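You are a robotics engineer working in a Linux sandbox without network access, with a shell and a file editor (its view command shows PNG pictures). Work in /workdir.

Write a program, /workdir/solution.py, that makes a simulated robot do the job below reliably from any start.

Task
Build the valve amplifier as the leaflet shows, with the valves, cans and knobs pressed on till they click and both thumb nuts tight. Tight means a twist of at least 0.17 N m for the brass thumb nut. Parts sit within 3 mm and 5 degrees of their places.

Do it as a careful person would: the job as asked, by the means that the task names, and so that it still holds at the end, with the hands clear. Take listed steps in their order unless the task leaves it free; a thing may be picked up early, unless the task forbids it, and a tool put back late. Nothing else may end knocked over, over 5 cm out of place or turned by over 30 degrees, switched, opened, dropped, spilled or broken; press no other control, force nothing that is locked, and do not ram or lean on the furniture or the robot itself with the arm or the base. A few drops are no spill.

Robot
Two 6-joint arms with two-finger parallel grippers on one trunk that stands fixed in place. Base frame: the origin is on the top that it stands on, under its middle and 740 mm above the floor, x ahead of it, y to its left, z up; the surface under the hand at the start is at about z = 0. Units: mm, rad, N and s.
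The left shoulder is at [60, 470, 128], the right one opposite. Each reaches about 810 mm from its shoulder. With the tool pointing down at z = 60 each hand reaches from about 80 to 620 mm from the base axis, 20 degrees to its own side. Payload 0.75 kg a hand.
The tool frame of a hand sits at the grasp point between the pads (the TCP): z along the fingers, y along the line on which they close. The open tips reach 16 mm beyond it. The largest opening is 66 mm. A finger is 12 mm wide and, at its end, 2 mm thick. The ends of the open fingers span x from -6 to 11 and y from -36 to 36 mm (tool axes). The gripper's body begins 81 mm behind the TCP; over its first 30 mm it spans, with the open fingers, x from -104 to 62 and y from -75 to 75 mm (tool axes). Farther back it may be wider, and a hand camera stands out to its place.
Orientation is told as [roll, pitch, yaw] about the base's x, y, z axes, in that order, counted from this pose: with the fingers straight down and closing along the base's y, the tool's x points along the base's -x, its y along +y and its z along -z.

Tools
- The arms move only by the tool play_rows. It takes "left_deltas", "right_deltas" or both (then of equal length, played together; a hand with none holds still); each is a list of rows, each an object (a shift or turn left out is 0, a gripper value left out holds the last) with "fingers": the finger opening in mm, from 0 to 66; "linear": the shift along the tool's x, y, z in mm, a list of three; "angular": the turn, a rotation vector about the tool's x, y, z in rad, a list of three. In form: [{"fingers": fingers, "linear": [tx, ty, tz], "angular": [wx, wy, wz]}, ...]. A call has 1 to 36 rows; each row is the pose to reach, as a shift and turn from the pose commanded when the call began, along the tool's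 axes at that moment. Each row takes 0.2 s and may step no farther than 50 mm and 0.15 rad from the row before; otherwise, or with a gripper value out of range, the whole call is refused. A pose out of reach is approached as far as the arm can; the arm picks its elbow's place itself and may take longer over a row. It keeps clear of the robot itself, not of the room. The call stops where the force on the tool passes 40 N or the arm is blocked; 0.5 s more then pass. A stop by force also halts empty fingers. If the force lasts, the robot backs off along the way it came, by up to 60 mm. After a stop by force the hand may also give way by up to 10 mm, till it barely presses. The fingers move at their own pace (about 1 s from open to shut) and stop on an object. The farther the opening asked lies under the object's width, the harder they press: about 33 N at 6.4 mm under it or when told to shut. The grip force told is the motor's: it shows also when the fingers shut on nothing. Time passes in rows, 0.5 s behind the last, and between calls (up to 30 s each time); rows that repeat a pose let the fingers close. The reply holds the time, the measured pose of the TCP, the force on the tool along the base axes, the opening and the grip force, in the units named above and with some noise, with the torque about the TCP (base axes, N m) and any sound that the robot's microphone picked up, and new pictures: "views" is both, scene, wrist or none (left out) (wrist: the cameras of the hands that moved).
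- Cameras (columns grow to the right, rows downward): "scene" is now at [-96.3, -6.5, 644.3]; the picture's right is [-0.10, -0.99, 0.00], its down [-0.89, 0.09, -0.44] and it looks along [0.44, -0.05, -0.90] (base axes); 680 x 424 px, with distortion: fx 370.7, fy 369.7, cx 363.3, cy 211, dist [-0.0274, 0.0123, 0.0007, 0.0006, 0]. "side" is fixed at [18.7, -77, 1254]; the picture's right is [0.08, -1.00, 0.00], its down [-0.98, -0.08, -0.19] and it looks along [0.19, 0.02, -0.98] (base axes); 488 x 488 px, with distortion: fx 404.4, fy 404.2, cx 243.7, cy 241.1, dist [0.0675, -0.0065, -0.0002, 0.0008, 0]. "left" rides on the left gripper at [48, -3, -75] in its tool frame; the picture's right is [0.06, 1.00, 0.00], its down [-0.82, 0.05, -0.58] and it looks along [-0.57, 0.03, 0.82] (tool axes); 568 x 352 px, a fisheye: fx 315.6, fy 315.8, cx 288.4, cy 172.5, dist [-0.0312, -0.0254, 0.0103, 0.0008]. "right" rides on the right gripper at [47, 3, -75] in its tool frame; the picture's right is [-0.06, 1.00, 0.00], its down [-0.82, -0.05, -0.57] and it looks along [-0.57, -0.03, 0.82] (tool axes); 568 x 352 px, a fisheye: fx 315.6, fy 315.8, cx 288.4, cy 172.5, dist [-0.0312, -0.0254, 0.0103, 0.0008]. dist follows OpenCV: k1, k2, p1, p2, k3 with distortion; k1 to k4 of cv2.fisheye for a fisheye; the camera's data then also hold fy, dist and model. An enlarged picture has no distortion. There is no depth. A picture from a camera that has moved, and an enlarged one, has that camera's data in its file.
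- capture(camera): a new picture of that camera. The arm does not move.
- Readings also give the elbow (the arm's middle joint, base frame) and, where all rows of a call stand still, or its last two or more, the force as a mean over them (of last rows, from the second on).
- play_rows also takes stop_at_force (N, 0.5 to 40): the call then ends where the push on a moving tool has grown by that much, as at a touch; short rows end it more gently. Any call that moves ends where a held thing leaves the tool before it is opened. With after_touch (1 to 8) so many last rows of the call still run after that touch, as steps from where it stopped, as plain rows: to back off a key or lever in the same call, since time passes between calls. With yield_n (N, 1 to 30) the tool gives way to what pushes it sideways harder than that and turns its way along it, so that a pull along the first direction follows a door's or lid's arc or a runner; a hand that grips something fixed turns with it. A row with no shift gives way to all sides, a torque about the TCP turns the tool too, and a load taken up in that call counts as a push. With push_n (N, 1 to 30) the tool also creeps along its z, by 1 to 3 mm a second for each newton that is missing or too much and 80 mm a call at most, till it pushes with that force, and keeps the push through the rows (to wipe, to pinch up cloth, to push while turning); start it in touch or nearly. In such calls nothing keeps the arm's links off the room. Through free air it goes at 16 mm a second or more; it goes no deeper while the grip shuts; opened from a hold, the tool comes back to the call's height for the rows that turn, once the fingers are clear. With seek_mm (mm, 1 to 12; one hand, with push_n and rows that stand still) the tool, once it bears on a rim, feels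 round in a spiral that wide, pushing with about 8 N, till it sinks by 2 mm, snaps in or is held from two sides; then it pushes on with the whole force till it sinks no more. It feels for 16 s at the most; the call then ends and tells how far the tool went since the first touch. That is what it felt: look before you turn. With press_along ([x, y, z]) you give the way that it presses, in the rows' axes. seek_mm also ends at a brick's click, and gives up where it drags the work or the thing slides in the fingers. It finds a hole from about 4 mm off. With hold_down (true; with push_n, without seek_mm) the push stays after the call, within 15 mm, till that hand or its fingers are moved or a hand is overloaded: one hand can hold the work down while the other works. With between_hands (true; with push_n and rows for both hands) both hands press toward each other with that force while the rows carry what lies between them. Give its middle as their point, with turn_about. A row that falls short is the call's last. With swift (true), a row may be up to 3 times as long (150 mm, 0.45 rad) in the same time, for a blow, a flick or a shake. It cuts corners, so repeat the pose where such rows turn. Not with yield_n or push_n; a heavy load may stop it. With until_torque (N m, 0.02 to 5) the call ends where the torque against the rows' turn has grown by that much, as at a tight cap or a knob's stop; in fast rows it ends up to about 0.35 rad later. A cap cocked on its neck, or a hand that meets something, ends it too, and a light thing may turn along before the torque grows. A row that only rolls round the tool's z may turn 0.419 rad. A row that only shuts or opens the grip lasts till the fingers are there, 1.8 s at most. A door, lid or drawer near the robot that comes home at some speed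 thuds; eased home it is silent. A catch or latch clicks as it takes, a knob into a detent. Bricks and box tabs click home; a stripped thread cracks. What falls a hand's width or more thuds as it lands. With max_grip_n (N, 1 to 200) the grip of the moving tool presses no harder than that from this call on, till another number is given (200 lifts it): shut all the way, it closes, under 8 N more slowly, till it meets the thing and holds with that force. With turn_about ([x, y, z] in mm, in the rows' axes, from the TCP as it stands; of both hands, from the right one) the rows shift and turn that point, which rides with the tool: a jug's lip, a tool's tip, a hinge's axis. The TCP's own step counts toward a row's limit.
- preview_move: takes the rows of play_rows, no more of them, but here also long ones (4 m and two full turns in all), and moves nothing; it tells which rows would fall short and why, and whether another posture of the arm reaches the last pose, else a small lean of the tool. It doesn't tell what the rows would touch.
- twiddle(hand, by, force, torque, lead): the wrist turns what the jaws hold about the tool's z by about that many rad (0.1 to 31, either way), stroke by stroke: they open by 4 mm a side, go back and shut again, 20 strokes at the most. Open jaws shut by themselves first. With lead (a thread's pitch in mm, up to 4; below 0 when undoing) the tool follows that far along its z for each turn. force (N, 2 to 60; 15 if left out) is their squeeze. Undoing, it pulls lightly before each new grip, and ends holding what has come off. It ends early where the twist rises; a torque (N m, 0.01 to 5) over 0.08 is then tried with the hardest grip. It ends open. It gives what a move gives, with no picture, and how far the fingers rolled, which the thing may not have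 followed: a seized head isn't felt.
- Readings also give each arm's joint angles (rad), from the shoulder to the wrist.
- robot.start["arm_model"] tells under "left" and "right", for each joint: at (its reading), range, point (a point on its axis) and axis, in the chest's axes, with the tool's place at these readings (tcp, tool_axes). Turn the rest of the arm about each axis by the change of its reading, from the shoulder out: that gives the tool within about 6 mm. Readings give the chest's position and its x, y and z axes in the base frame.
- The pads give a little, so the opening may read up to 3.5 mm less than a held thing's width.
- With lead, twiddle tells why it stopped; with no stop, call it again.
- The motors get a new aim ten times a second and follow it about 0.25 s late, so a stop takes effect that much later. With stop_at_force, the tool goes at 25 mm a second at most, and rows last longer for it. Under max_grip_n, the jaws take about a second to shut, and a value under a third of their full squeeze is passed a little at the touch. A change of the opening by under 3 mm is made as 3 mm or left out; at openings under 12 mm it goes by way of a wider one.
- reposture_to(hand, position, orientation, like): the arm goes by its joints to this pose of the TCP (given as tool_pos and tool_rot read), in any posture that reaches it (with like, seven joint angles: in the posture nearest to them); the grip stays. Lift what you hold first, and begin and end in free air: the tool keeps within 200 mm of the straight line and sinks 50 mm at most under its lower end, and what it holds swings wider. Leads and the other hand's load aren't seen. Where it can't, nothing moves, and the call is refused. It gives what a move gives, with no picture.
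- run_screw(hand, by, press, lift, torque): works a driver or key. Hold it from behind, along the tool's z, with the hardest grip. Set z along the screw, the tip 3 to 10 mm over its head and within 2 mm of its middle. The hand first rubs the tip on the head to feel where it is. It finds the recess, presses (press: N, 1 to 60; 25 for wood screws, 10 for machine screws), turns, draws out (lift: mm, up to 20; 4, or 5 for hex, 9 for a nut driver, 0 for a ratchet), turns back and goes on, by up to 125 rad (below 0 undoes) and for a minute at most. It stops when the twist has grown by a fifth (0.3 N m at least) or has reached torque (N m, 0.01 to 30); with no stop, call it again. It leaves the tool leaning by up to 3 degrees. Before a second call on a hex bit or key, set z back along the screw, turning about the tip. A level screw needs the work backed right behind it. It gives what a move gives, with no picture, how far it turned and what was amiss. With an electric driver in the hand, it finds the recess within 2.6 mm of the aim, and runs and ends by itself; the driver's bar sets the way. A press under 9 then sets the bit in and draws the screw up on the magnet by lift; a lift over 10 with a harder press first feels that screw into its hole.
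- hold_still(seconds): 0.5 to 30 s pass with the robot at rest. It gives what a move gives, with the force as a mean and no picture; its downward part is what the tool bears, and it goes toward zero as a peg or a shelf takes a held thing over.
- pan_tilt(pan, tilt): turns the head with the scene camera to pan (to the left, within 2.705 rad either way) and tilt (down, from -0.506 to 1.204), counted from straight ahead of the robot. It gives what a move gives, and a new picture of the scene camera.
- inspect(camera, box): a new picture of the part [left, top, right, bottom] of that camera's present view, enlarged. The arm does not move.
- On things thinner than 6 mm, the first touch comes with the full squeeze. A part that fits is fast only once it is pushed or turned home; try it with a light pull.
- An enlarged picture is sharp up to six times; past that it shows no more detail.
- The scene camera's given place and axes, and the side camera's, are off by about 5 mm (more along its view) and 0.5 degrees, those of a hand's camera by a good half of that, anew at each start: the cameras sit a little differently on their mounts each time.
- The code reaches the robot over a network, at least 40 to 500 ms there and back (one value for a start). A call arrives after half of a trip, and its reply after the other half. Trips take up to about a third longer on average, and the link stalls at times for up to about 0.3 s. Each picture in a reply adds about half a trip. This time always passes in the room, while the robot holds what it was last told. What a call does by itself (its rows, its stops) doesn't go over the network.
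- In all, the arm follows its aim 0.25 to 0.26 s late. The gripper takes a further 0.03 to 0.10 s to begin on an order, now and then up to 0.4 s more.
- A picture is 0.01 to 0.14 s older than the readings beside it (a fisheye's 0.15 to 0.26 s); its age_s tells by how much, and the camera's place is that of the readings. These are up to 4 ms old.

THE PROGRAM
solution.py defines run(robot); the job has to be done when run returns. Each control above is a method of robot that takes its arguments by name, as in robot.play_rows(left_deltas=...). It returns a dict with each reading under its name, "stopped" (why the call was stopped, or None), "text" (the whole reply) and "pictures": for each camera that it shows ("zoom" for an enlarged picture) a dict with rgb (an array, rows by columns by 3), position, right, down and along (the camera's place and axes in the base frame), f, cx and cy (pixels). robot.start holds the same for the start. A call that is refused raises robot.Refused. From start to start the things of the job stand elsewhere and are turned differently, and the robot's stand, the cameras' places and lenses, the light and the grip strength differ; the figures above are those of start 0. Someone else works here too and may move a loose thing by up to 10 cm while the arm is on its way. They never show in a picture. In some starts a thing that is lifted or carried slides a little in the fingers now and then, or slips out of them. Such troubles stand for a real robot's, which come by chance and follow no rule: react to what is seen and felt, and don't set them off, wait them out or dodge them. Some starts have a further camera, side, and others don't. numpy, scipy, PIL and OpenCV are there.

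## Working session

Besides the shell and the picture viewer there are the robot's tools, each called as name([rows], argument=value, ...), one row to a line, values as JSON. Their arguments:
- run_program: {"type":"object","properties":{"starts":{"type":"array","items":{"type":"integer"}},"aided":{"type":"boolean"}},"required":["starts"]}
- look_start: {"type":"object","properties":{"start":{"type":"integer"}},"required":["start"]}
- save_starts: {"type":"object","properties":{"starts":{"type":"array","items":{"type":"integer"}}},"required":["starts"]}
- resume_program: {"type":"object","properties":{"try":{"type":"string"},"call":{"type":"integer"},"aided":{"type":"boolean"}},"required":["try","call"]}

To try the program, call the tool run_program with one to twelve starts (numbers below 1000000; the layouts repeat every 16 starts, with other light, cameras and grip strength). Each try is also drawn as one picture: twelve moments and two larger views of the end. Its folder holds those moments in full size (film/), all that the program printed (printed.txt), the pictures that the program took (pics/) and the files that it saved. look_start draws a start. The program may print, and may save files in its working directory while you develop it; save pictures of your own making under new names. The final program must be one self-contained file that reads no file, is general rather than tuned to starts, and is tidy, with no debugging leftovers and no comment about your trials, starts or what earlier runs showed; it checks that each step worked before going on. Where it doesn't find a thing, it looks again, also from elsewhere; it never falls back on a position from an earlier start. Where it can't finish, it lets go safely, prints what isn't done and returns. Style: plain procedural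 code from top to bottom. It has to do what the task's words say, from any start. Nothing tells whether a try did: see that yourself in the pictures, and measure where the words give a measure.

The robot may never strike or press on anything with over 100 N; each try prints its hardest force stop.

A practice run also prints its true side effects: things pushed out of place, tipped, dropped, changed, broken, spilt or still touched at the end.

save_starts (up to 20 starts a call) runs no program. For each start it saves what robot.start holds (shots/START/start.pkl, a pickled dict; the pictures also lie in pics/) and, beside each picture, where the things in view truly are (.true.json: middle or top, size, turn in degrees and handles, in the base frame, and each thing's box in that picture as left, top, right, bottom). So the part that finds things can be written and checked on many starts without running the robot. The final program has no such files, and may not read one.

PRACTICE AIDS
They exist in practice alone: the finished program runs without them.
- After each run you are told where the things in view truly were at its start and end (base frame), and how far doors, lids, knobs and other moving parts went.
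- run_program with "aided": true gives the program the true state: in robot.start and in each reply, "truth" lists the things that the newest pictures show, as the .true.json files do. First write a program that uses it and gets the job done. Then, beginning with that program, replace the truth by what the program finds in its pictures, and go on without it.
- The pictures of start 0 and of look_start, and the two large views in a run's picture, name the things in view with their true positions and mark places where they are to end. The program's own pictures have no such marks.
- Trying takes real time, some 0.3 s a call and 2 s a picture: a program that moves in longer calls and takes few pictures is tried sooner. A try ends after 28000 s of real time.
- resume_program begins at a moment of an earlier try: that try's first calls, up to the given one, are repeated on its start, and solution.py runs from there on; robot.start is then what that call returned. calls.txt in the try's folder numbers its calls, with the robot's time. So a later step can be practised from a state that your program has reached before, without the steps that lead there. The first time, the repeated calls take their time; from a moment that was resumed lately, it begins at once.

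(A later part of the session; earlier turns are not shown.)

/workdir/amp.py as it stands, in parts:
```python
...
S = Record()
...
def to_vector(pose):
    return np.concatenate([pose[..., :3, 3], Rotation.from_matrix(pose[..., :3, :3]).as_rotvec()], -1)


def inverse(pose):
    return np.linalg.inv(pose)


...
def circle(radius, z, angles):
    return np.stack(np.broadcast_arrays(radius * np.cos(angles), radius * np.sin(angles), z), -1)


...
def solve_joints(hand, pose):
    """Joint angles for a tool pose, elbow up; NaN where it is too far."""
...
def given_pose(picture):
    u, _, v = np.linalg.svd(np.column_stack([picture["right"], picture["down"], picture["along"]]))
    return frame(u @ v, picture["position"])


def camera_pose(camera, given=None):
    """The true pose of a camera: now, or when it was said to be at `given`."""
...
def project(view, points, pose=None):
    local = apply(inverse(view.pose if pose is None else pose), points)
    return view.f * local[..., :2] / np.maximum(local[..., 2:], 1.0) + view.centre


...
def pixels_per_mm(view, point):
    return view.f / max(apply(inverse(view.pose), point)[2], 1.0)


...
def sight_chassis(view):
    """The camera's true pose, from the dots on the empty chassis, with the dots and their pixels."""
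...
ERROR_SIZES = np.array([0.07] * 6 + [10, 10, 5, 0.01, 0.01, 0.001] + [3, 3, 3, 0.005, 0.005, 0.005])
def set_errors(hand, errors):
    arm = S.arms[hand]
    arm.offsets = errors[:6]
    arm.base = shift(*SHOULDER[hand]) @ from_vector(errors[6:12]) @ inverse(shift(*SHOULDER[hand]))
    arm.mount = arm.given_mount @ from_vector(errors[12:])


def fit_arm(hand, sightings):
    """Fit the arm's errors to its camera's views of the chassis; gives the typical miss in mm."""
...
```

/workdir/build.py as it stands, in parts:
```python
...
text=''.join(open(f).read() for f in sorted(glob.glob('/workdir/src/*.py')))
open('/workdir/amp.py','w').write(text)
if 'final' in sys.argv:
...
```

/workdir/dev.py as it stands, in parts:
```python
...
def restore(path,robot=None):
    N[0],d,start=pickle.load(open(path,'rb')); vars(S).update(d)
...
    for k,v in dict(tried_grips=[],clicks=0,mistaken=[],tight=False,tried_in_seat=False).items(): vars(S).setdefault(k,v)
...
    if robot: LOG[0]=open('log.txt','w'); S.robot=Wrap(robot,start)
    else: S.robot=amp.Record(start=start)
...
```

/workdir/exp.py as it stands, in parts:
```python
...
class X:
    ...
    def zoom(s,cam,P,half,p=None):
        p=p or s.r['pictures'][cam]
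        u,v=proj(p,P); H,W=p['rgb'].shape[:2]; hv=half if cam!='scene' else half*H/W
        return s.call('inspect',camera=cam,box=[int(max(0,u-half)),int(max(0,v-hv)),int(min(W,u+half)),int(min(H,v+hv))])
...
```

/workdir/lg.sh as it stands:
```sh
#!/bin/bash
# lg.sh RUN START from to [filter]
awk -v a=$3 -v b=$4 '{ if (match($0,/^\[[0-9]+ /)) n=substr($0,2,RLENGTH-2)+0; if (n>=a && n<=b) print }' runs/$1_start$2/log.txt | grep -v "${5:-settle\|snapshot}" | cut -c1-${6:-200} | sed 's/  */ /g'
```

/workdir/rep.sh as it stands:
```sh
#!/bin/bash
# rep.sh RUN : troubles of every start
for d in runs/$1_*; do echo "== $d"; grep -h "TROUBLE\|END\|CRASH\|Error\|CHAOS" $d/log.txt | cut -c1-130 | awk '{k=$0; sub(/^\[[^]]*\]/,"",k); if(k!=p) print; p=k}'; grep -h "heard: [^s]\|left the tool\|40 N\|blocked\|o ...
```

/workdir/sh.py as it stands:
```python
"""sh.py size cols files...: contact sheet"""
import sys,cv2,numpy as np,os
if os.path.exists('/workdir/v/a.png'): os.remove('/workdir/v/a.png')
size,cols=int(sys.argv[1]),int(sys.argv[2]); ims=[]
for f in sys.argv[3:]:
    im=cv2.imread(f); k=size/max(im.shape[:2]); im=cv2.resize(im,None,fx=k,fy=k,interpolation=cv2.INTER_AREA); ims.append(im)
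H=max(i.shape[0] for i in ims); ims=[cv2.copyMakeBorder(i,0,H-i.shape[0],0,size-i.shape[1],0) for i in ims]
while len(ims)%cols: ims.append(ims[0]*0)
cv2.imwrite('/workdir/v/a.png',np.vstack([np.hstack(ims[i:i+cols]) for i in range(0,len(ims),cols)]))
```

run_program(starts=[8,9,10,11])

```text
start 8: the program ran to its end; ended at 1963 s after 945 calls; force stops 0; side effects: none; picture: runs/029_start8/film.png
truly, at the start (base frame, mm): amplifier chassis middle [315.0, -100.0, 57.0], turned -90.0 degrees; valve guard middle [483.0, -70.0, 19.0], turned -90.0 degrees; output transformer middle [473.0, -508.0, 25.0], turned 106.0 degrees; valve shield middle [574.0, -379.0, 33.0], turned -49.0 degrees; guard spacer middle [491.0, -342.0, 26.0], turned -134.0 degrees; output transformer middle [472.0, -418.0, 25.0], turned -68.0 degrees; valve shield middle [307.0, -434.0, 33.0], turned 23.0 degrees; guard spacer middle [217.0, -399.0, 26.0], turned -99.0 degrees; rectifier valve middle [228.0, 326.0, 16.0], turned -177.0 degrees; capacitor can middle [558.0, 180.0, 15.0], turned -112.0 degrees; capacitor can middle [116.0, 52.0, 15.0], turned 64.0 degrees; input valve middle [192.0, 230.0, 15.0], turned -138.0 degrees; input valve middle [420.0, 350.0, 15.0], turned 101.0 degrees; power valve middle [231.0, 129.0, 15.0], turned -43.0 degrees; power valve middle [302.0, 186.0, 52.0], turned 132.0 degrees; brass thumb nut middle [367.0, -436.0, 7.0], turned 115.0 degrees
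truly, at the end (base frame, mm): amplifier chassis middle [315.0, -100.0, 57.0], turned -90.0 degrees; valve guard middle [483.0, -70.0, 19.0], turned -90.0 degrees; output transformer middle [377.0, -219.0, 70.0], turned 90.0 degrees; valve shield middle [306.0, -130.0, 78.0], turned -29.0 degrees; guard spacer middle [307.0, -243.0, 71.0], turned -91.0 degrees; output transformer middle [376.0, 19.0, 70.0], turned 90.0 degrees; valve shield middle [306.0, -70.0, 78.0], turned -177.0 degrees; guard spacer middle [307.0, 43.0, 71.0], turned -144.0 degrees; rectifier valve middle [377.0, -100.0, 96.0], turned 126.0 degrees; capacitor can middle [377.0, -152.0, 82.0], turned 29.0 degrees; capacitor can middle [377.0, -48.0, 82.0], turned 0.0 degrees; input valve middle [307.0, -70.0, 81.0], turned 18.0 degrees; input valve middle [307.0, -130.0, 81.0], turned -2.0 degrees; power valve middle [307.0, -12.0, 91.0], turned 50.0 degrees; power valve middle [307.0, -188.0, 91.0], turned 141.0 degrees; brass thumb nut middle [367.0, -436.0, 7.0], turned 115.0 degrees
True

start 9: the program ran to its end; ended at 2560 s after 1149 calls; force stops 0; side effects: none; picture: runs/029_start9/film.png
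truly, at the start (base frame, mm): amplifier chassis middle [295.0, -129.0, 57.0], turned 89.0 degrees; valve guard middle [473.0, -103.0, 19.0], turned -88.0 degrees; output transformer middle [654.0, -369.0, 25.0], turned 121.0 degrees; valve shield middle [490.0, -390.0, 33.0], turned -100.0 degrees; guard spacer middle [338.0, -422.0, 26.0], turned 149.0 degrees; output transformer middle [271.0, -398.0, 25.0], turned 41.0 degrees; valve shield middle [190.0, -457.0, 33.0], turned 109.0 degrees; guard spacer middle [418.0, -444.0, 26.0], turned -91.0 degrees; rectifier valve middle [484.0, 115.0, 16.0], turned -92.0 degrees; capacitor can middle [504.0, 307.0, 15.0], turned 15.0 degrees; capacitor can middle [509.0, 235.0, 15.0], turned 78.0 degrees; input valve middle [527.0, 172.0, 15.0], turned -174.0 degrees; input valve middle [246.0, 142.0, 15.0], turned -148.0 degrees; power valve middle [138.0, 13.0, 15.0], turned -112.0 degrees; power valve middle [170.0, 259.0, 15.0], turned -159.0 degrees; brass thumb nut middle [145.0, -334.0, 7.0], turned 113.0 degrees
truly, at the end (base frame, mm): amplifier chassis middle [295.0, -129.0, 57.0], turned 89.0 degrees; valve guard middle [473.0, -103.0, 19.0], turned -88.0 degrees; output transformer middle [235.0, -9.0, 70.0], turned -91.0 degrees; valve shield middle [302.0, -158.0, 78.0], turned -81.0 degrees; guard spacer middle [306.0, 14.0, 71.0], turned -52.0 degrees; output transformer middle [232.0, -248.0, 70.0], turned 89.0 degrees; valve shield middle [304.0, -98.0, 78.0], turned 56.0 degrees; guard spacer middle [301.0, -272.0, 71.0], turned -83.0 degrees; rectifier valve middle [233.0, -128.0, 96.0], turned 118.0 degrees; capacitor can middle [232.0, -180.0, 82.0], turned 17.0 degrees; capacitor can middle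 [234.0, -76.0, 82.0], turned -20.0 degrees; input valve middle [303.0, -99.0, 81.0], turned 18.0 degrees; input valve middle [303.0, -159.0, 81.0], turned 33.0 degrees; power valve middle [304.0, -41.0, 91.0], turned 169.0 degrees; power valve middle [302.0, -217.0, 91.0], turned 78.0 degrees; brass thumb nut middle [145.0, -334.0, 7.0], turned 113.0 degrees
True

start 10: the program ran to its end; ended at 165 s after 94 calls; force stops 0; side effects: none; picture: runs/029_start10/film.png
truly, at the start (base frame, mm): amplifier chassis middle [313.0, -98.0, 57.0], turned -86.0 degrees; valve guard middle [479.0, -99.0, 19.0], turned -89.0 degrees; output transformer middle [437.0, -341.0, 25.0], turned -37.0 degrees; valve shield middle [262.0, -471.0, 33.0], turned -174.0 degrees; guard spacer middle [192.0, -429.0, 26.0], turned -23.0 degrees; output transformer middle [301.0, -380.0, 25.0], turned 147.0 degrees; valve shield middle [587.0, -457.0, 33.0], turned -104.0 degrees; guard spacer middle [165.0, -347.0, 26.0], turned -48.0 degrees; rectifier valve middle [401.0, 332.0, 16.0], turned 44.0 degrees; capacitor can middle [232.0, 292.0, 15.0], turned 53.0 degrees; capacitor can middle [496.0, 277.0, 15.0], turned -89.0 degrees; input valve middle [593.0, 235.0, 15.0], turned 164.0 degrees; input valve middle [439.0, 195.0, 42.0], turned 78.0 degrees; power valve middle [497.0, 136.0, 15.0], turned 118.0 degrees; power valve middle [210.0, 163.0, 15.0], turned -119.0 degrees; brass thumb nut middle [96.0, -311.0, 7.0], turned 158.0 degrees
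truly, at the end (base frame, mm): amplifier chassis middle [313.0, -98.0, 57.0], turned -86.0 degrees; valve guard middle [479.0, -99.0, 19.0], turned -89.0 degrees; output transformer middle [437.0, -341.0, 25.0], turned -37.0 degrees; valve shield middle [262.0, -471.0, 33.0], turned -174.0 degrees; guard spacer middle [192.0, -429.0, 26.0], turned -23.0 degrees; output transformer middle [301.0, -380.0, 25.0], turned 147.0 degrees; valve shield middle [587.0, -457.0, 33.0], turned -104.0 degrees; guard spacer middle [165.0, -347.0, 26.0], turned -48.0 degrees; rectifier valve middle [401.0, 332.0, 16.0], turned 44.0 degrees; capacitor can middle [232.0, 292.0, 15.0], turned 53.0 degrees; capacitor can middle [496.0, 277.0, 15.0], turned -89.0 degrees; input valve middle [593.0, 235.0, 15.0], turned 164.0 degrees; input valve middle [439.0, 195.0, 42.0], turned 78.0 degrees; power valve middle [497.0, 136.0, 15.0], turned 118.0 degrees; power valve middle [210.0, 163.0, 15.0], turned -119.0 degrees; brass thumb nut middle [96.0, -311.0, 7.0], turned 158.0 degrees
True

start 11: the program ran to its end; ended at 2457 s after 1029 calls; force stops 0; side effects: none; picture: runs/029_start11/film.png
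truly, at the start (base frame, mm): amplifier chassis middle [320.0, -95.0, 57.0], turned -86.0 degrees; valve guard middle [480.0, -114.0, 19.0], turned -90.0 degrees; output transformer middle [334.0, -375.0, 25.0], turned 72.0 degrees; valve shield middle [239.0, -358.0, 33.0], turned 61.0 degrees; guard spacer middle [143.0, -122.0, 26.0], turned 158.0 degrees; output transformer middle [505.0, -473.0, 25.0], turned -176.0 degrees; valve shield middle [534.0, -362.0, 33.0], turned -130.0 degrees; guard spacer middle [68.0, -297.0, 26.0], turned 24.0 degrees; rectifier valve middle [436.0, 308.0, 16.0], turned -111.0 degrees; capacitor can middle [503.0, 106.0, 15.0], turned -54.0 degrees; capacitor can middle [365.0, 131.0, 43.0], turned -71.0 degrees; input valve middle [181.0, 263.0, 14.0], turned -142.0 degrees; input valve middle [522.0, 203.0, 15.0], turned 126.0 degrees; power valve middle [523.0, 259.0, 15.0], turned -176.0 degrees; power valve middle [192.0, 191.0, 15.0], turned -25.0 degrees; brass thumb nut middle [363.0, -528.0, 7.0], turned 117.0 degrees
truly, at the end (base frame, mm): amplifier chassis middle [320.0, -94.0, 57.0], turned -86.0 degrees; valve guard middle [480.0, -114.0, 19.0], turned -90.0 degrees; output transformer middle [373.0, 30.0, 70.0], turned -86.0 degrees; valve shield middle [311.0, -64.0, 78.0], turned 75.0 degrees; guard spacer middle [303.0, 47.0, 71.0], turned 172.0 degrees; output transformer middle [390.0, -211.0, 70.0], turned -86.0 degrees; valve shield middle [315.0, -124.0, 78.0], turned -46.0 degrees; guard spacer middle [322.0, -237.0, 71.0], turned 13.0 degrees; rectifier valve middle [382.0, -90.0, 96.0], turned -63.0 degrees; capacitor can middle [379.0, -38.0, 82.0], turned 23.0 degrees; capacitor can middle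 [386.0, -142.0, 82.0], turned -75.0 degrees; input valve middle [315.0, -125.0, 81.0], turned 55.0 degrees; input valve middle [310.0, -65.0, 81.0], turned 74.0 degrees; power valve middle [318.0, -183.0, 91.0], turned 35.0 degrees; power valve middle [307.0, -7.0, 91.0], turned 5.0 degrees; brass thumb nut middle [363.0, -528.0, 7.0], turned 117.0 degrees
True
```

```bash
cd /workdir && ./rep.sh 029; cat runs/029_start8/printed.txt; python3 -c "
import pstats; p=pstats.Stats('runs/029_start8/prof'); p.sort_stats('cumtime').print_stats('amp.py',32)" | tail -36 | awk '{print $1,$2,$4,$6}' | sed 's#/workdir/amp.py##' | column -c 200
```

```text
== runs/029_start10
[34 58s] TROUBLE the right arm could not be calibrated 
[94 164s] END 0 real 123.85 cpu 25.37
== runs/029_start11
[156 357s] TROUBLE the rectifier valve slipped out of the left hand 
[229 558s] TROUBLE the rectifier valve does not go into its seat 
[598 1391s] TROUBLE the input valve does not go into its seat 
[796 1845s] TROUBLE the guard spacer does not go into its seat 
[864 2014s] TROUBLE need at least one array to concatenate CRASH and, part, None if in_the_way else seat)
ValueError: need at least one array to concatenate
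[882 2062s] TROUBLE need at least one array to concatenate CRASH 0, in find_again
ValueError: need at least one array to concatenate
[900 2110s] TROUBLE need at least one array to concatenate CRASH 0, in find_again
ValueError: need at least one array to concatenate
[918 2157s] TROUBLE need at least one array to concatenate CRASH 0, in find_again
ValueError: need at least one array to concatenate
[936 2204s] TROUBLE need at least one array to concatenate CRASH 0, in find_again
ValueError: need at least one array to concatenate
[954 2251s] TROUBLE need at least one array to concatenate CRASH 0, in find_again
ValueError: need at least one array to concatenate
[972 2296s] TROUBLE need at least one array to concatenate CRASH 0, in find_again
ValueError: need at least one array to concatenate
[990 2345s] TROUBLE need at least one array to concatenate CRASH 0, in find_again
ValueError: need at least one array to concatenate
[1008 2392s] TROUBLE need at least one array to concatenate CRASH 0, in find_again
ValueError: need at least one array to concatenate
[1026 2443s] TROUBLE need at least one array to concatenate CRASH 0, in find_again
ValueError: need at least one array to concatenate
[1029 2457s] END 13 real 1842.33 cpu 633.29
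156  {'left': 5} t=356.9 stopped in row 5 (left hand): the held thing left the tool; the commanded p 
== runs/029_start8
[780 1571s] TROUBLE need at least one array to concatenate CRASH and, part, None if in_the_way else seat)
ValueError: need at least one array to concatenate
[798 1615s] TROUBLE need at least one array to concatenate CRASH 0, in find_again
ValueError: need at least one array to concatenate
[816 1657s] TROUBLE need at least one array to concatenate CRASH 0, in find_again
ValueError: need at least one array to concatenate
[834 1700s] TROUBLE need at least one array to concatenate CRASH 0, in find_again
ValueError: need at least one array to concatenate
[852 1740s] TROUBLE need at least one array to concatenate CRASH 0, in find_again
ValueError: need at least one array to concatenate
[870 1781s] TROUBLE need at least one array to concatenate CRASH 0, in find_again
ValueError: need at least one array to concatenate
[888 1823s] TROUBLE need at least one array to concatenate CRASH 0, in find_again
ValueError: need at least one array to concatenate
[906 1866s] TROUBLE need at least one array to concatenate CRASH 0, in find_again
ValueError: need at least one array to concatenate
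[924 1908s] TROUBLE need at least one array to concatenate CRASH 0, in find_again
ValueError: need at least one array to concatenate
[942 1950s] TROUBLE need at least one array to concatenate CRASH 0, in find_again
ValueError: need at least one array to concatenate
[945 1963s] END 13 real 1589.21 cpu 570.58
== runs/029_start9
[101 208s] TROUBLE the output transformer does not sit fast in its place 
[219 492s] TROUBLE the fingers met something before they were round the rectifier valve 
[401 951s] TROUBLE the rectifier valve does not go into its seat 
[984 2159s] TROUBLE need at least one array to concatenate CRASH and, part, None if in_the_way else seat)
ValueError: need at least one array to concatenate
[1002 2205s] TROUBLE need at least one array to concatenate CRASH 0, in find_again
ValueError: need at least one array to concatenate
[1020 2249s] TROUBLE need at least one array to concatenate CRASH 0, in find_again
ValueError: need at least one array to concatenate
[1038 2294s] TROUBLE need at least one array to concatenate CRASH 0, in find_again
ValueError: need at least one array to concatenate
[1056 2337s] TROUBLE need at least one array to concatenate CRASH 0, in find_again
ValueError: need at least one array to concatenate
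[1074 2379s] TROUBLE need at least one array to concatenate CRASH 0, in find_again
ValueError: need at least one array to concatenate
[1092 2419s] TROUBLE need at least one array to concatenate CRASH 0, in find_again
ValueError: need at least one array to concatenate
[1110 2460s] TROUBLE need at least one array to concatenate CRASH 0, in find_again
ValueError: need at least one array to concatenate
[1128 2504s] TROUBLE need at least one array to concatenate CRASH 0, in find_again
ValueError: need at least one array to concatenate
[1146 2548s] TROUBLE need at least one array to concatenate CRASH 0, in find_again
ValueError: need at least one array to concatenate
[1149 2560s] END 13 real 2149.06 cpu 921.18
103  {'right': 5} t=213.5 None right hand out of reach, approached as far as the arm can: row 4 (row 4: joint 5 at its end (1 is at the shoulder); short by 8.0 mm and 0.0 rad)
Truebash: column: command not found
```

```bash
cd /workdir && python3 -c "
import pstats; p=pstats.Stats('runs/029_start8/prof'); p.sort_stats('cumtime').print_stats('amp.py',30)" | tail -34 | awk '{print $1,$2,$4,$6}' | sed 's#/workdir/amp.py:[0-9]*##' | tr '\n' ';'; echo; grep -h "calibrated" runs/02[489]_*/log.txt | grep -v "PRINT\|TROUBLE" | awk '{print $4,$5,$6}' | tr '\n' ';'; echo; ./lg.sh 029 10 0 40 "snapshot\|PRINT" 170;  ./lg.sh 029 9 85 102 "snapshot\|PRINT\|travel" 170
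```

```text
   ;ncalls tottime cumtime filename:lineno(function);1 0.000 1589.108 (run);16 0.025 1589.055 (keep_trying);23 0.001 1402.795 (next_step);945 0.039 935.170 (act);636 0.025 735.026 (play);14 0.012 607.595 (fetch);439 0.247 574.874 (follow);878 0.008 570.358 (<genexpr>);37 0.469 493.705 (examine);13 0.001 424.462 (put_in);164 0.065 386.297 (travel);9 0.000 370.718 (find_again);15 0.049 352.623 (pick);10 0.004 300.891 (survey);596 2.027 251.363 (guesses);37 0.468 243.757 (detect);31699 58.808 226.373 (rough_scores);58548 0.970 220.270 (<genexpr>);7 0.012 214.663 (hand_over);74 0.018 213.250 (look_from);4944 31.821 187.058 (distance);47049 36.260 185.121 (outline);263 0.031 176.206 (enlarge);915 0.140 173.532 (room_for_hand);13 0.030 167.191 (hover);49 0.018 159.253 (settle);9 0.000 148.470 (confirm);1 0.000 146.688 (get_ready);160 0.002 119.755 (look);22 0.004 108.284 (approach);   ;   ;
right 9 0.17;left 9 0.11;right 9 0.15;left 9 0.18;right 9 0.18;left 9 0.12;right 9 0.15;left 9 0.15;right 9 0.22;left 9 0.21;right 9 0.19;left 9 0.10;right 9 0.27;left 9 0.20;right 9 0.14;left 9 0.22;right 9 0.16;left 9 0.12;right 9 0.17;left 9 0.11;right 9 0.22;left 9 0.09;right 9 0.13;left 9 0.23;right 9 0.21;left 9 0.12;right 9 0.17;left 9 0.11;right 9 0.26;left 9 0.17;right 9 0.16;left 9 0.23;right 9 1.27;right 9 1.91;right 9 4.81;right 9 0.11;left 9 0.10;right 9 0.17;left 9 0.19;right 9 0.19;left 9 0.15;
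[1 1s] travel left [233.13 470. 304.45] level 0.00 lack 0 [54. 54.]
[3 6s] travel right [ 233.13 -470. 304.45] level 0.00 lack 0 [54. 54.]
[15 10s] travel right [ 153.92 -233.15 342.14] level 0.00 lack 0 [54. 54.]
[17 19s] travel right [ 408.05 -139.17 200.27] level 0.00 lack 0 [54. 54.]
[19 24s] travel right [ 311.44 -358.07 292.96] level 0.00 lack 0 [54. 54.]
[21 28s] travel right [ 344.58 -116.06 215.8 ] level 0.00 lack 0 [54. 54.]
[23 31s] travel right [ 260.21 -102.45 209.87] level 0.00 lack 0 [54. 54.]
[25 36s] travel right [ 273.7 -247.68 270.56] level 0.00 lack 0 [54. 54.]
[27 40s] travel right [ 349.79 -277.51 270.38] level 0.00 lack 0 [54. 54.]
[29 43s] travel right [ 121.72 -250.44 302.34] level 0.00 lack 0 [54. 54.]
[31 48s] travel right [284.48 -30.66 206.89] level 0.00 lack 0 [54. 54.]
[33 52s] travel right [ 237.01 -480.37 311.96] level 0.00 lack 0 [54. 54.]
[34 58s] calibrated right 9 1.27 [ 3.77 -1.17 -0.02 -8.69 -2.18 -0.4 ] [-1.5 1.08 -7.87 -0.02 0. 0. ]
[34 58s] TROUBLE the right arm could not be calibrated 
[85 174s] settle right [-0.71 -0.94 -1.45] [ 1.16 -5.62 0.58 -1.89 -6.14 -1.32]
[86 175s] settle right [-0.09 1.11 -0.63] [-1.98 -6.38 4.39 -0.92 -2.34 -3.88]
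[87 177s] settle right [ 0.01 -1.12 -0.17] [ 0.32 4.15 -5.02 3.3 3.3 -3.49]
[88 179s] settle right [ 0.54 0.51 -0.93] [ 0.73 -4.52 1.32 -0.36 2.02 0.37]
[89 180s] lowered [ 0.77 -2.97 8.05] stopped in row 2 ( [1.3, 1.5, 0.9]
[90 183s] pushed [] [ 0.08 -2.94 8.26] None [-1.0, 1.1, 5.8] 45.60 0
[91 192s] pushed ['seek_mm'] [-1.35 1.8 0.64] stopped in row 8 ( [0.8, 0.2, 6.6] 45.60 0
[101 208s] examined output transformer 0.55 115.16 5 [ 235.08 -247.04 69.95] [-2.27 -1.3 -0.05] [0.02 0. 1. ]
[101 208s] seat output transformer [-1.41 2.74 -0.05] [ 0. -0.02 1. ] -0.01
[101 208s] seat output transformer [-1.41 2.74 -0.05] [ 0. -0.02 1. ] -0.01
[101 208s] TROUBLE the output transformer does not sit fast in its place 
```

```bash
cd /workdir && ls runs/029_start10/pics | head -50 | tr '\n' ' '; grep "calibrated right" runs/029_start10/log.txt; python3 sh.py 375 4 $(ls runs/029_start10/pics/*.png | grep "01[2-9]\|02\|03[0-3]" | head -12)
```

```text
000_left.json 000_left.png 000_right.json 000_right.png 000_scene.json 000_scene.png 000_side.json 000_side.png 006_scene.json 006_scene.png 007_zoom.json 007_zoom.png 008_zoom.json 008_zoom.png 009_zoom.json 009_zoom.png 010_zoom.json 010_zoom.png 011_zoom.json 011_zoom.png 012_zoom.json 012_zoom.png 013_zoom.json 013_zoom.png 014_zoom.json 014_zoom.png 015_zoom.json 015_zoom.png 016_zoom.json 016_zoom.png 019_zoom.json 019_zoom.png 021_zoom.json 021_zoom.png 024_zoom.json 024_zoom.png 026_zoom.json 026_zoom.png 029_zoom.json 029_zoom.png 031_zoom.json 031_zoom.png 034_zoom.json 034_zoom.png 036_zoom.json 036_zoom.png 039_zoom.json 039_zoom.png 042_scene.json 042_scene.png [34 58s] calibrated right 9 1.27 [ 3.77 -1.17 -0.02 -8.69 -2.18 -0.4 ] [-1.5   1.08 -7.87 -0.02  0.    0.  ]
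[64 111s] calibrated right 9 1.91 [ 3.39 -1.61 -1.23 -8.55 -1.63 -0.72] [ -6.96  -0.65 -10.78  -0.03   0.02   0.  ]
[94 164s] calibrated right 9 4.81 [ 7.53 -3.08 -2.61 -8.31 -0.73  3.86] [ 18.57 -25.82 -26.5   -0.06   0.01   0.  ]
```

View /workdir/v/a.png

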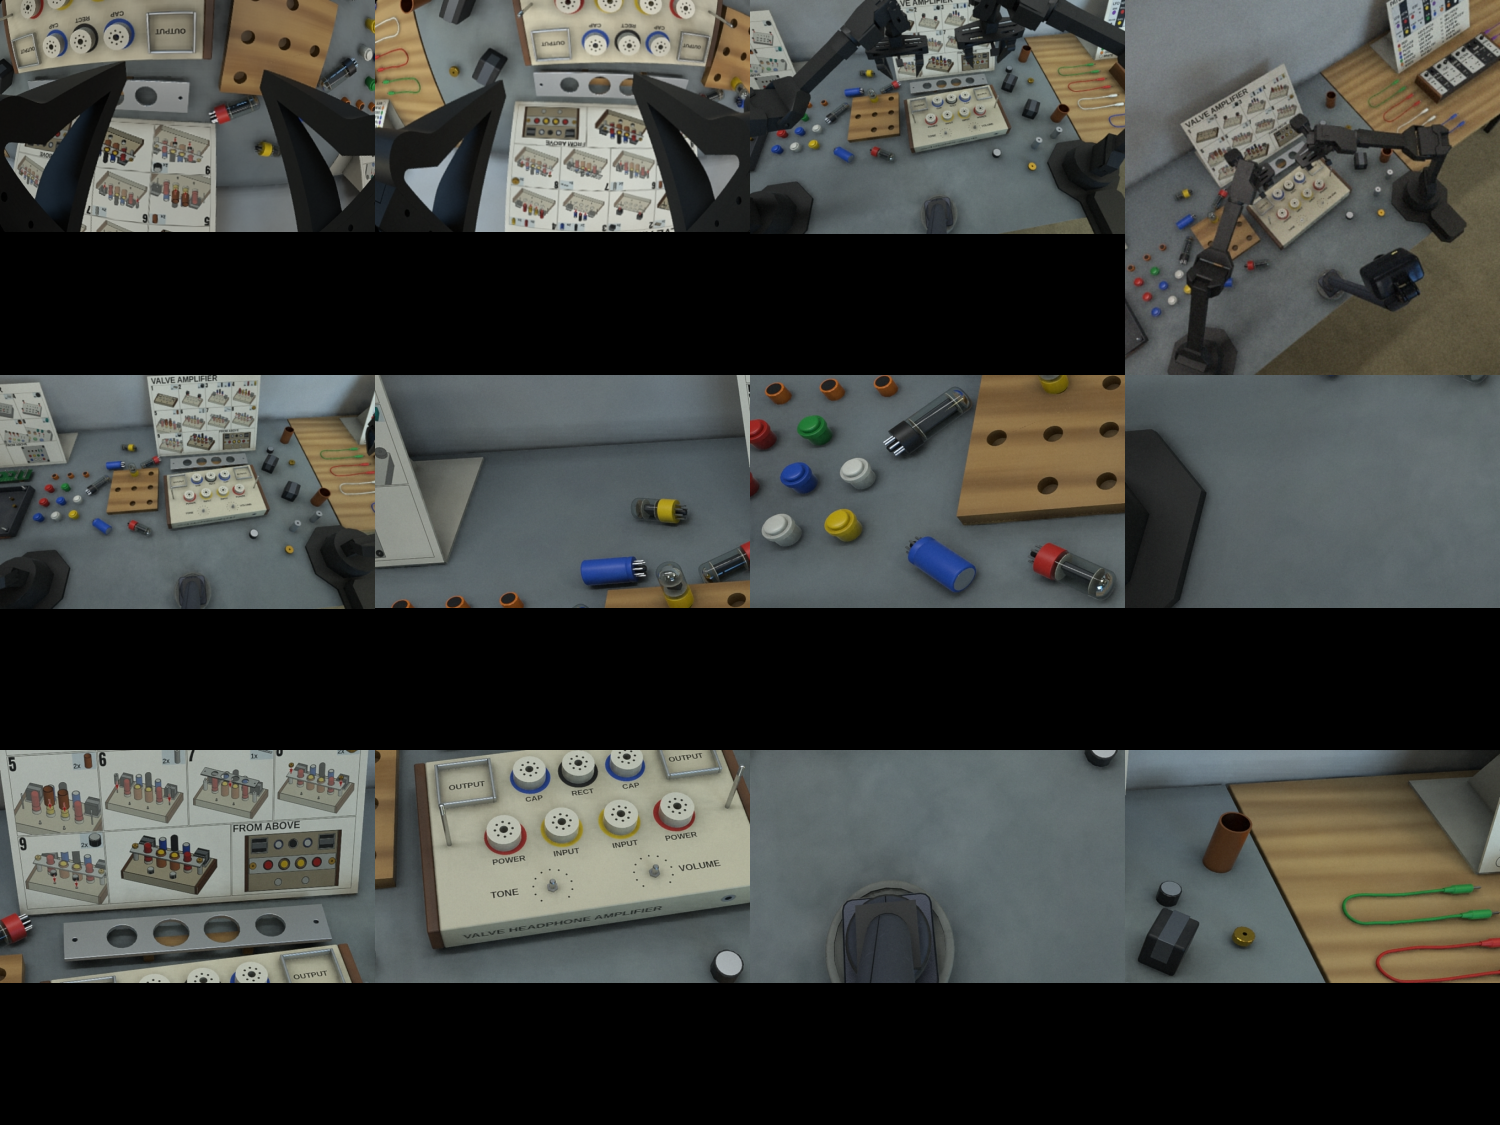

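```bash
cd /workdir && cat runs/029_start10/pics/019_zoom.json | cut -c1-600; cat > t7.py <<'EOF'
from dev import *; from amp import *
import json,glob,builtins
print=builtins.print
d=sys.argv[1]
restore(f'{d}/t0.pkl')
def load(f):
    j=json.load(open(f)); rgb=cv2.imread(f[:-4]+'png')[...,::-1].copy()
    given=given_pose(j); return Record(camera='right',rgb=rgb,f=j['f'],centre=np.array([j['cx'],j['cy']]),given=given,hidden_by=[])
set_errors('right',0*ERROR_SIZES)
sight=[];ims=[]
for f in sorted(glob.glob(d+'/pics/*zoom.json'))[10:19]:
    v=load(f); v.pose=camera_pose('right',v.given)
    pose,pts,px=sight_chassis(v); sight.append((v,pts,px))
    r=(project(v,pts,pose)-px)/pixels_per_mm(v,pts[0])
    print(f[-13:],len(pts),'own rms %.2f'%np.sqrt((r**2).mean()),to_vector(inverse(v.pose)@pose),solve_joints('right',v.given@inverse(S.arms['right'].given_mount)))
    im=v.rgb.copy()
    for p in px: cv2.circle(im,tuple(int(a) for a in p),4,(255,0,0),1)
    ims.append(cv2.resize(im,(375,375)))
print(fit_arm('right',sight))
for v,pts,px in sight: print('%.2f'%np.sqrt((((project(v,pts,camera_pose('right',v.given))-px)/pixels_per_mm(v,pts[0]))**2).mean()),end=' ')
print(); print(to_vector(np.array(S.arms['right'].mount_readings)))
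ims+=[ims[0]*0]; cv2.imwrite('v/a.png',np.vstack([np.hstack(ims[:5]),np.hstack(ims[5:])])[...,::-1])
EOF
python3 t7.py runs/029_start10
```

```text
{"position": [122.8, -264.1, 422.7], "right": [0.6815, -0.7315, 0.0224], "down": [-0.6539, -0.6223, -0.4303], "along": [0.3287, 0.2786, -0.9024], "f": 723.6, "cx": 289.1, "cy": 366.4, "age_s": 0.196}
019_zoom.json 77 own rms 0.06 [-24.55  -8.49 -17.61   0.15   0.05  -0.08] [ 1.86 -0.8   2.16 -0.95  1.29 -2.07]
021_zoom.json 69 own rms 0.06 [-15.57   9.51   3.     0.16   0.06  -0.03] [ 0.71  0.37  1.12  0.15  1.65 -2.01]Traceback (most recent call last):
  File "/workdir/t7.py", line 13, in <module>
    pose,pts,px=sight_chassis(v); sight.append((v,pts,px))
                ~~~~~~~~~~~~~^^^
  File "/workdir/amp.py", line 883, in sight_chassis
    _, points, pixels = match_sockets(view, spots)
                        ~~~~~~~~~~~~~^^^^^^^^^^^^^
  File "/workdir/amp.py", line 873, in match_sockets
    raise Trouble("the chassis's sockets were not seen")
amp.Trouble: the chassis's sockets were not seen
```

```bash
cd /workdir && ls && wc -l src/*.py && cat dev.py && cat mkres.py && cat build.py && cat ed.py
```

```text
__pycache__
amp.py
ba.py
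build.py
data
dev.py
dv.py
ed.py
exp.py
g1.py
g2.py
g3.py
g4.py
g5.py
g6.py
g7.py
g8.py
g9.py
lay.py
lg.sh
mk.py
mkres.py
mont.py
mos.py
old
pans.py
pics
rep.sh
runs
sh.py
shots
solution.py
src
src_v4
start0
t1.py
t2.py
t3.py
t4.py
t5.py
t6.py
t7.py
v
vis.py
   31 src/10_head.py
   83 src/20_geometry.py
  200 src/30_arm.py
   92 src/40_camera.py
  105 src/44_shapes.py
  150 src/46_fit.py
  173 src/48_world.py
  157 src/50_calibrate.py
  293 src/55_find.py
  361 src/60_pick.py
  199 src/70_seat.py
   88 src/90_run.py
 1932 total
"""dev wrapper: logging, state snapshots"""
import os; os.environ['OPENBLAS_NUM_THREADS']='1'
import sys,pickle,time,copy,numpy as np,cv2,re,traceback
cv2.setNumThreads(1)
sys.path.insert(0,'/workdir')
import amp
from amp import S
np.set_printoptions(precision=2,suppress=True,linewidth=220)
N=[0]; LOG=[None]; T0=time.time()
def fmt(a): return '%.2f'%a if isinstance(a,(float,np.floating)) else str(a)
def note(*a):
    if LOG[0] is None: print(*map(fmt,a)); return
    LOG[0].write('[%d %.0fs] '%(N[0],S.now['clock'])+' '.join(map(fmt,a))+'\n'); LOG[0].flush()
amp.note=note; amp.traceback=traceback; amp.print=lambda *a: note('PRINT',*a)
BY={k.name:k for k in amp.KINDS}
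CHAOS=[]; HAZARD=[1/35]; RND=np.random.default_rng()
READ=re.compile(r'^(clock|left_|right_|chest|head pan|truth|(left|right) joints allow)')
def extra(r): return ' | '.join(l for l in r['text'].split('\n') if not READ.match(l) and l!=r['stopped'])
class Wrap:
    def __init__(s,robot,start=None): s.r=robot; s.start=start or robot.start; s.Refused=robot.Refused; s.f=open('acts.txt','w'); s.truth=robot.start.get('truth')
    def __getattr__(s,name):
        def call(**k):
            h='left' if 'left_deltas' in k else 'right'
            if name=='play_rows' and CHAOS and S.arms[h].held and len(S.fitted) in CHAOS and set(k)=={h+'_deltas'} and 'fingers' not in k[h+'_deltas'][0] and S.now[h+'_gripper_force']>15 and not (S.arms[h].held.kind.plugs_in and len(k[h+'_deltas'])in(4,6) and S.now[h+'_contact_force'][2]>4):
                rows=k[h+'_deltas']; hit=np.flatnonzero(RND.random(len(rows))<HAZARD[0])
                if len(hit):
                    CHAOS.remove(len(S.fitted)); rows=[dict(r) for r in rows[:hit[0]+2]]; rows[hit[0]]['fingers']=min(S.now[h+'_gripper_width']+9,66)
                    plain(**{h+'_deltas':rows}); r=dict(plain(**{h+'_deltas':[{'fingers':0.}]})); r['stopped']='fake: the held thing left the tool'
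                    note('CHAOS',S.arms[h].held.kind.name,h,r[h+'_tool_pos']); return r
            return plain(**k)
        def plain(**k):
            try: r=getattr(s.r,name)(**k)
            except s.r.Refused as e: s.f.write(f'REFUSED {name} {e}\n'); s.f.flush(); raise
            N[0]+=1
            if r.get('truth'): s.truth=r['truth']
            h=k.get('hand') or ('left' if 'left_deltas' in k else 'right')
            kk={a:(len(b) if 'deltas' in a else b) for a,b in k.items() if a not in('position','orientation','like')}
            if h+'_deltas' in k and 'fingers' in k[h+'_deltas'][0]: kk['fingers']=round(k[h+'_deltas'][0]['fingers'],1)
            t=f"{N[0]} {name} {kk}"
            if h+'_tool_pos' in r: t+=f" t={r['clock']} p={r[h+'_tool_pos']} F={r[h+'_contact_force']} w={r[h+'_gripper_width']} g={r[h+'_gripper_force']} stop={str(r['stopped'])[:75]} {extra(r)}"
            s.f.write(t+'\n'); s.f.flush()
            return r
        return call
def begin(robot):
    LOG[0]=open('log.txt','w'); return Wrap(robot)
def strip(r): return {k:v for k,v in r.items() if k!='pictures'}
def snap(name):
    d={k:v for k,v in vars(S).items() if k not in('robot','overview')}; d['now']=strip(d['now'])
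    pickle.dump((N[0],d,S.robot.start),open(f'{name}.pkl','wb')); note('snapshot',name,N[0])
def restore(path,robot=None):
    N[0],d,start=pickle.load(open(path,'rb')); vars(S).update(d)
    for p in S.loose+[a.held for a in S.arms.values() if a.held]: p.kind=BY[p.kind.name]
    for k,v in dict(tried_grips=[],clicks=0,mistaken=[],tight=False,tried_in_seat=False).items(): vars(S).setdefault(k,v)
    S.fitted=[(BY[k.name],s) for k,s in S.fitted]
    if robot: LOG[0]=open('log.txt','w'); S.robot=Wrap(robot,start)
    else: S.robot=amp.Record(start=start)
def keep(name,obj): pickle.dump(obj,open(name+'.pkl','wb'))

def crop(view,pts,size=220,margin=12,gam=.75,marks=()):
    px=amp.project(view,pts); m=margin*amp.pixels_per_mm(view,np.mean(pts,0))
    lo,hi=np.maximum(px.min(0)-m,0),np.minimum(px.max(0)+m,view.rgb.shape[1::-1]); k=size/max((hi-lo).max(),9); lo=(lo+hi)/2-size/2/k
    im=cv2.GaussianBlur(view.rgb,(0,0),max(.4/k,.1)) if k<1 else view.rgb
    im=cv2.warpAffine(im,np.c_[k*np.eye(2),-k*lo],(size,size),flags=cv2.INTER_CUBIC); im=(255*np.clip(im/220,0,1)**gam).astype(np.uint8)
    for P,col in marks:
        if len(P):
            for p in (amp.project(view,P)-lo)*k: cv2.circle(im,tuple(int(np.clip(a,-999,9999)*16) for a in p),13,col,-1,cv2.LINE_AA,4)
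    return im
def line(view,pieces,pose):
    v=amp.Record(**vars(view)); v.tint=view.rgb; return amp.apply(pose,amp.outline(v,pieces,pose).points)
def draw(view,kind,pose,size=220,margin=10,text=''):
    im=crop(view,amp.apply(pose,np.concatenate([p.points for p in kind.shape])),size,margin,marks=[(line(view,kind.shape,pose),(0,255,0))])
    cv2.putText(im,text,(2,12),0,.45,(255,0,255)); return im
import os
def seen(name,views,kind,pose):
    if LOG[0] is None or pose is None: return
    os.makedirs('seen',exist_ok=True)
    for i,v in enumerate(views):
        cv2.imwrite(f'seen/{N[0]:04d}_{name}{i}.jpg',draw(v,kind,pose,300,14,f'{N[0]} {name} {v.camera}')[...,::-1])
    pickle.dump(([amp.Record(**{**vars(v),'rgb':cv2.imencode('.jpg',v.rgb,[1,97])[1]}) for v in views],kind.name,pose,S.white,getattr(S,'table_tint',None)),open(f'seen/{N[0]:04d}_{name}.pkl','wb'))
amp.seen=seen; amp.snap=snap
def unseen(path):
    views,name,pose,S.white,S.table_tint=pickle.load(open(path,'rb'))
    for v in views: v.rgb=cv2.imdecode(v.rgb,1)
    return views,BY[name],pose
def truth(name,near=None):
    ts=[t for t in S.robot.truth or [] if name in t['name']]
    if near is not None and ts:
        d=S.chassis0[:3,3]-[*S.robot.start['truth'][0]['centre'][:2],0]; ts=[min(ts,key=lambda t:amp.length(t['centre']+d-near))]
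    return [(t['centre'],t['tilt']) for t in ts]
"""mkres.py run snap [last] : writes solution.py resuming there; mkres.py fresh"""
import sys,pickle,os,shutil,time
sys.path.insert(0,'/workdir'); import amp
head='''import sys,os; sys.path.insert(0,'/workdir'); print('numpy' in sys.modules) if 'numpy' in sys.modules else 0; os.environ['OPENBLAS_NUM_THREADS']='1'
import amp
from dev import *; from amp import *
import dev,cProfile
def run(robot):
    prof=cProfile.Profile(); prof.enable() if %s else 0
    try:
'''+''.join('        '+l+'\n' for l in os.environ.get('PRE','').split(';;') if l)
tail='''    except Exception: note('CRASH',traceback.format_exc()[-1200:])
    note('END',len(S.fitted),'real',time.time()-T0,'cpu',time.process_time())
    prof.disable(); prof.dump_stats('prof')
'''
if sys.argv[1]=='fresh': body='        amp.run(begin(robot))\n'
else:
    run,sn=sys.argv[1:3]
    body=f'''        restore('/workdir/runs/{run}/{sn}.pkl',robot)
        going=True
        if '{sn}'[0]=='t':
            S.attempts+=1; back_off(); going=keep_trying(lambda again: amp.next_step(True),10)
        while going and len(S.fitted)<{sys.argv[3] if len(sys.argv)>3 else 18}:
            note("=====", len(S.fitted), STEPS[len(S.fitted)][0].name); snap(f"s{{len(S.fitted)}}")
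            going=keep_trying(amp.next_step,10)
        keep_trying(clear_hands,4)
'''
    print('call',pickle.load(open(f'/workdir/runs/{run}/{sn}.pkl','rb'))[0])
open('/workdir/solution.py','w').write(head%('PROF' in os.environ)+body+tail)
import glob,sys,re
text=''.join(open(f).read() for f in sorted(glob.glob('/workdir/src/*.py')))
open('/workdir/amp.py','w').write(text)
if 'final' in sys.argv:
    open('/workdir/solution.py','w').write(''.join(l for l in text.splitlines(True) if not l.rstrip().endswith('# dev')).rstrip()+'\n')
def sub(p,a,b):
    p='/workdir/'+p if '.' in p else __import__('glob').glob(f'/workdir/src/{p}_*.py')[0]
    s=open(p).read(); assert s.count(a)==1,(p,s.count(a),a); open(p,'w').write(s.replace(a,b))
```

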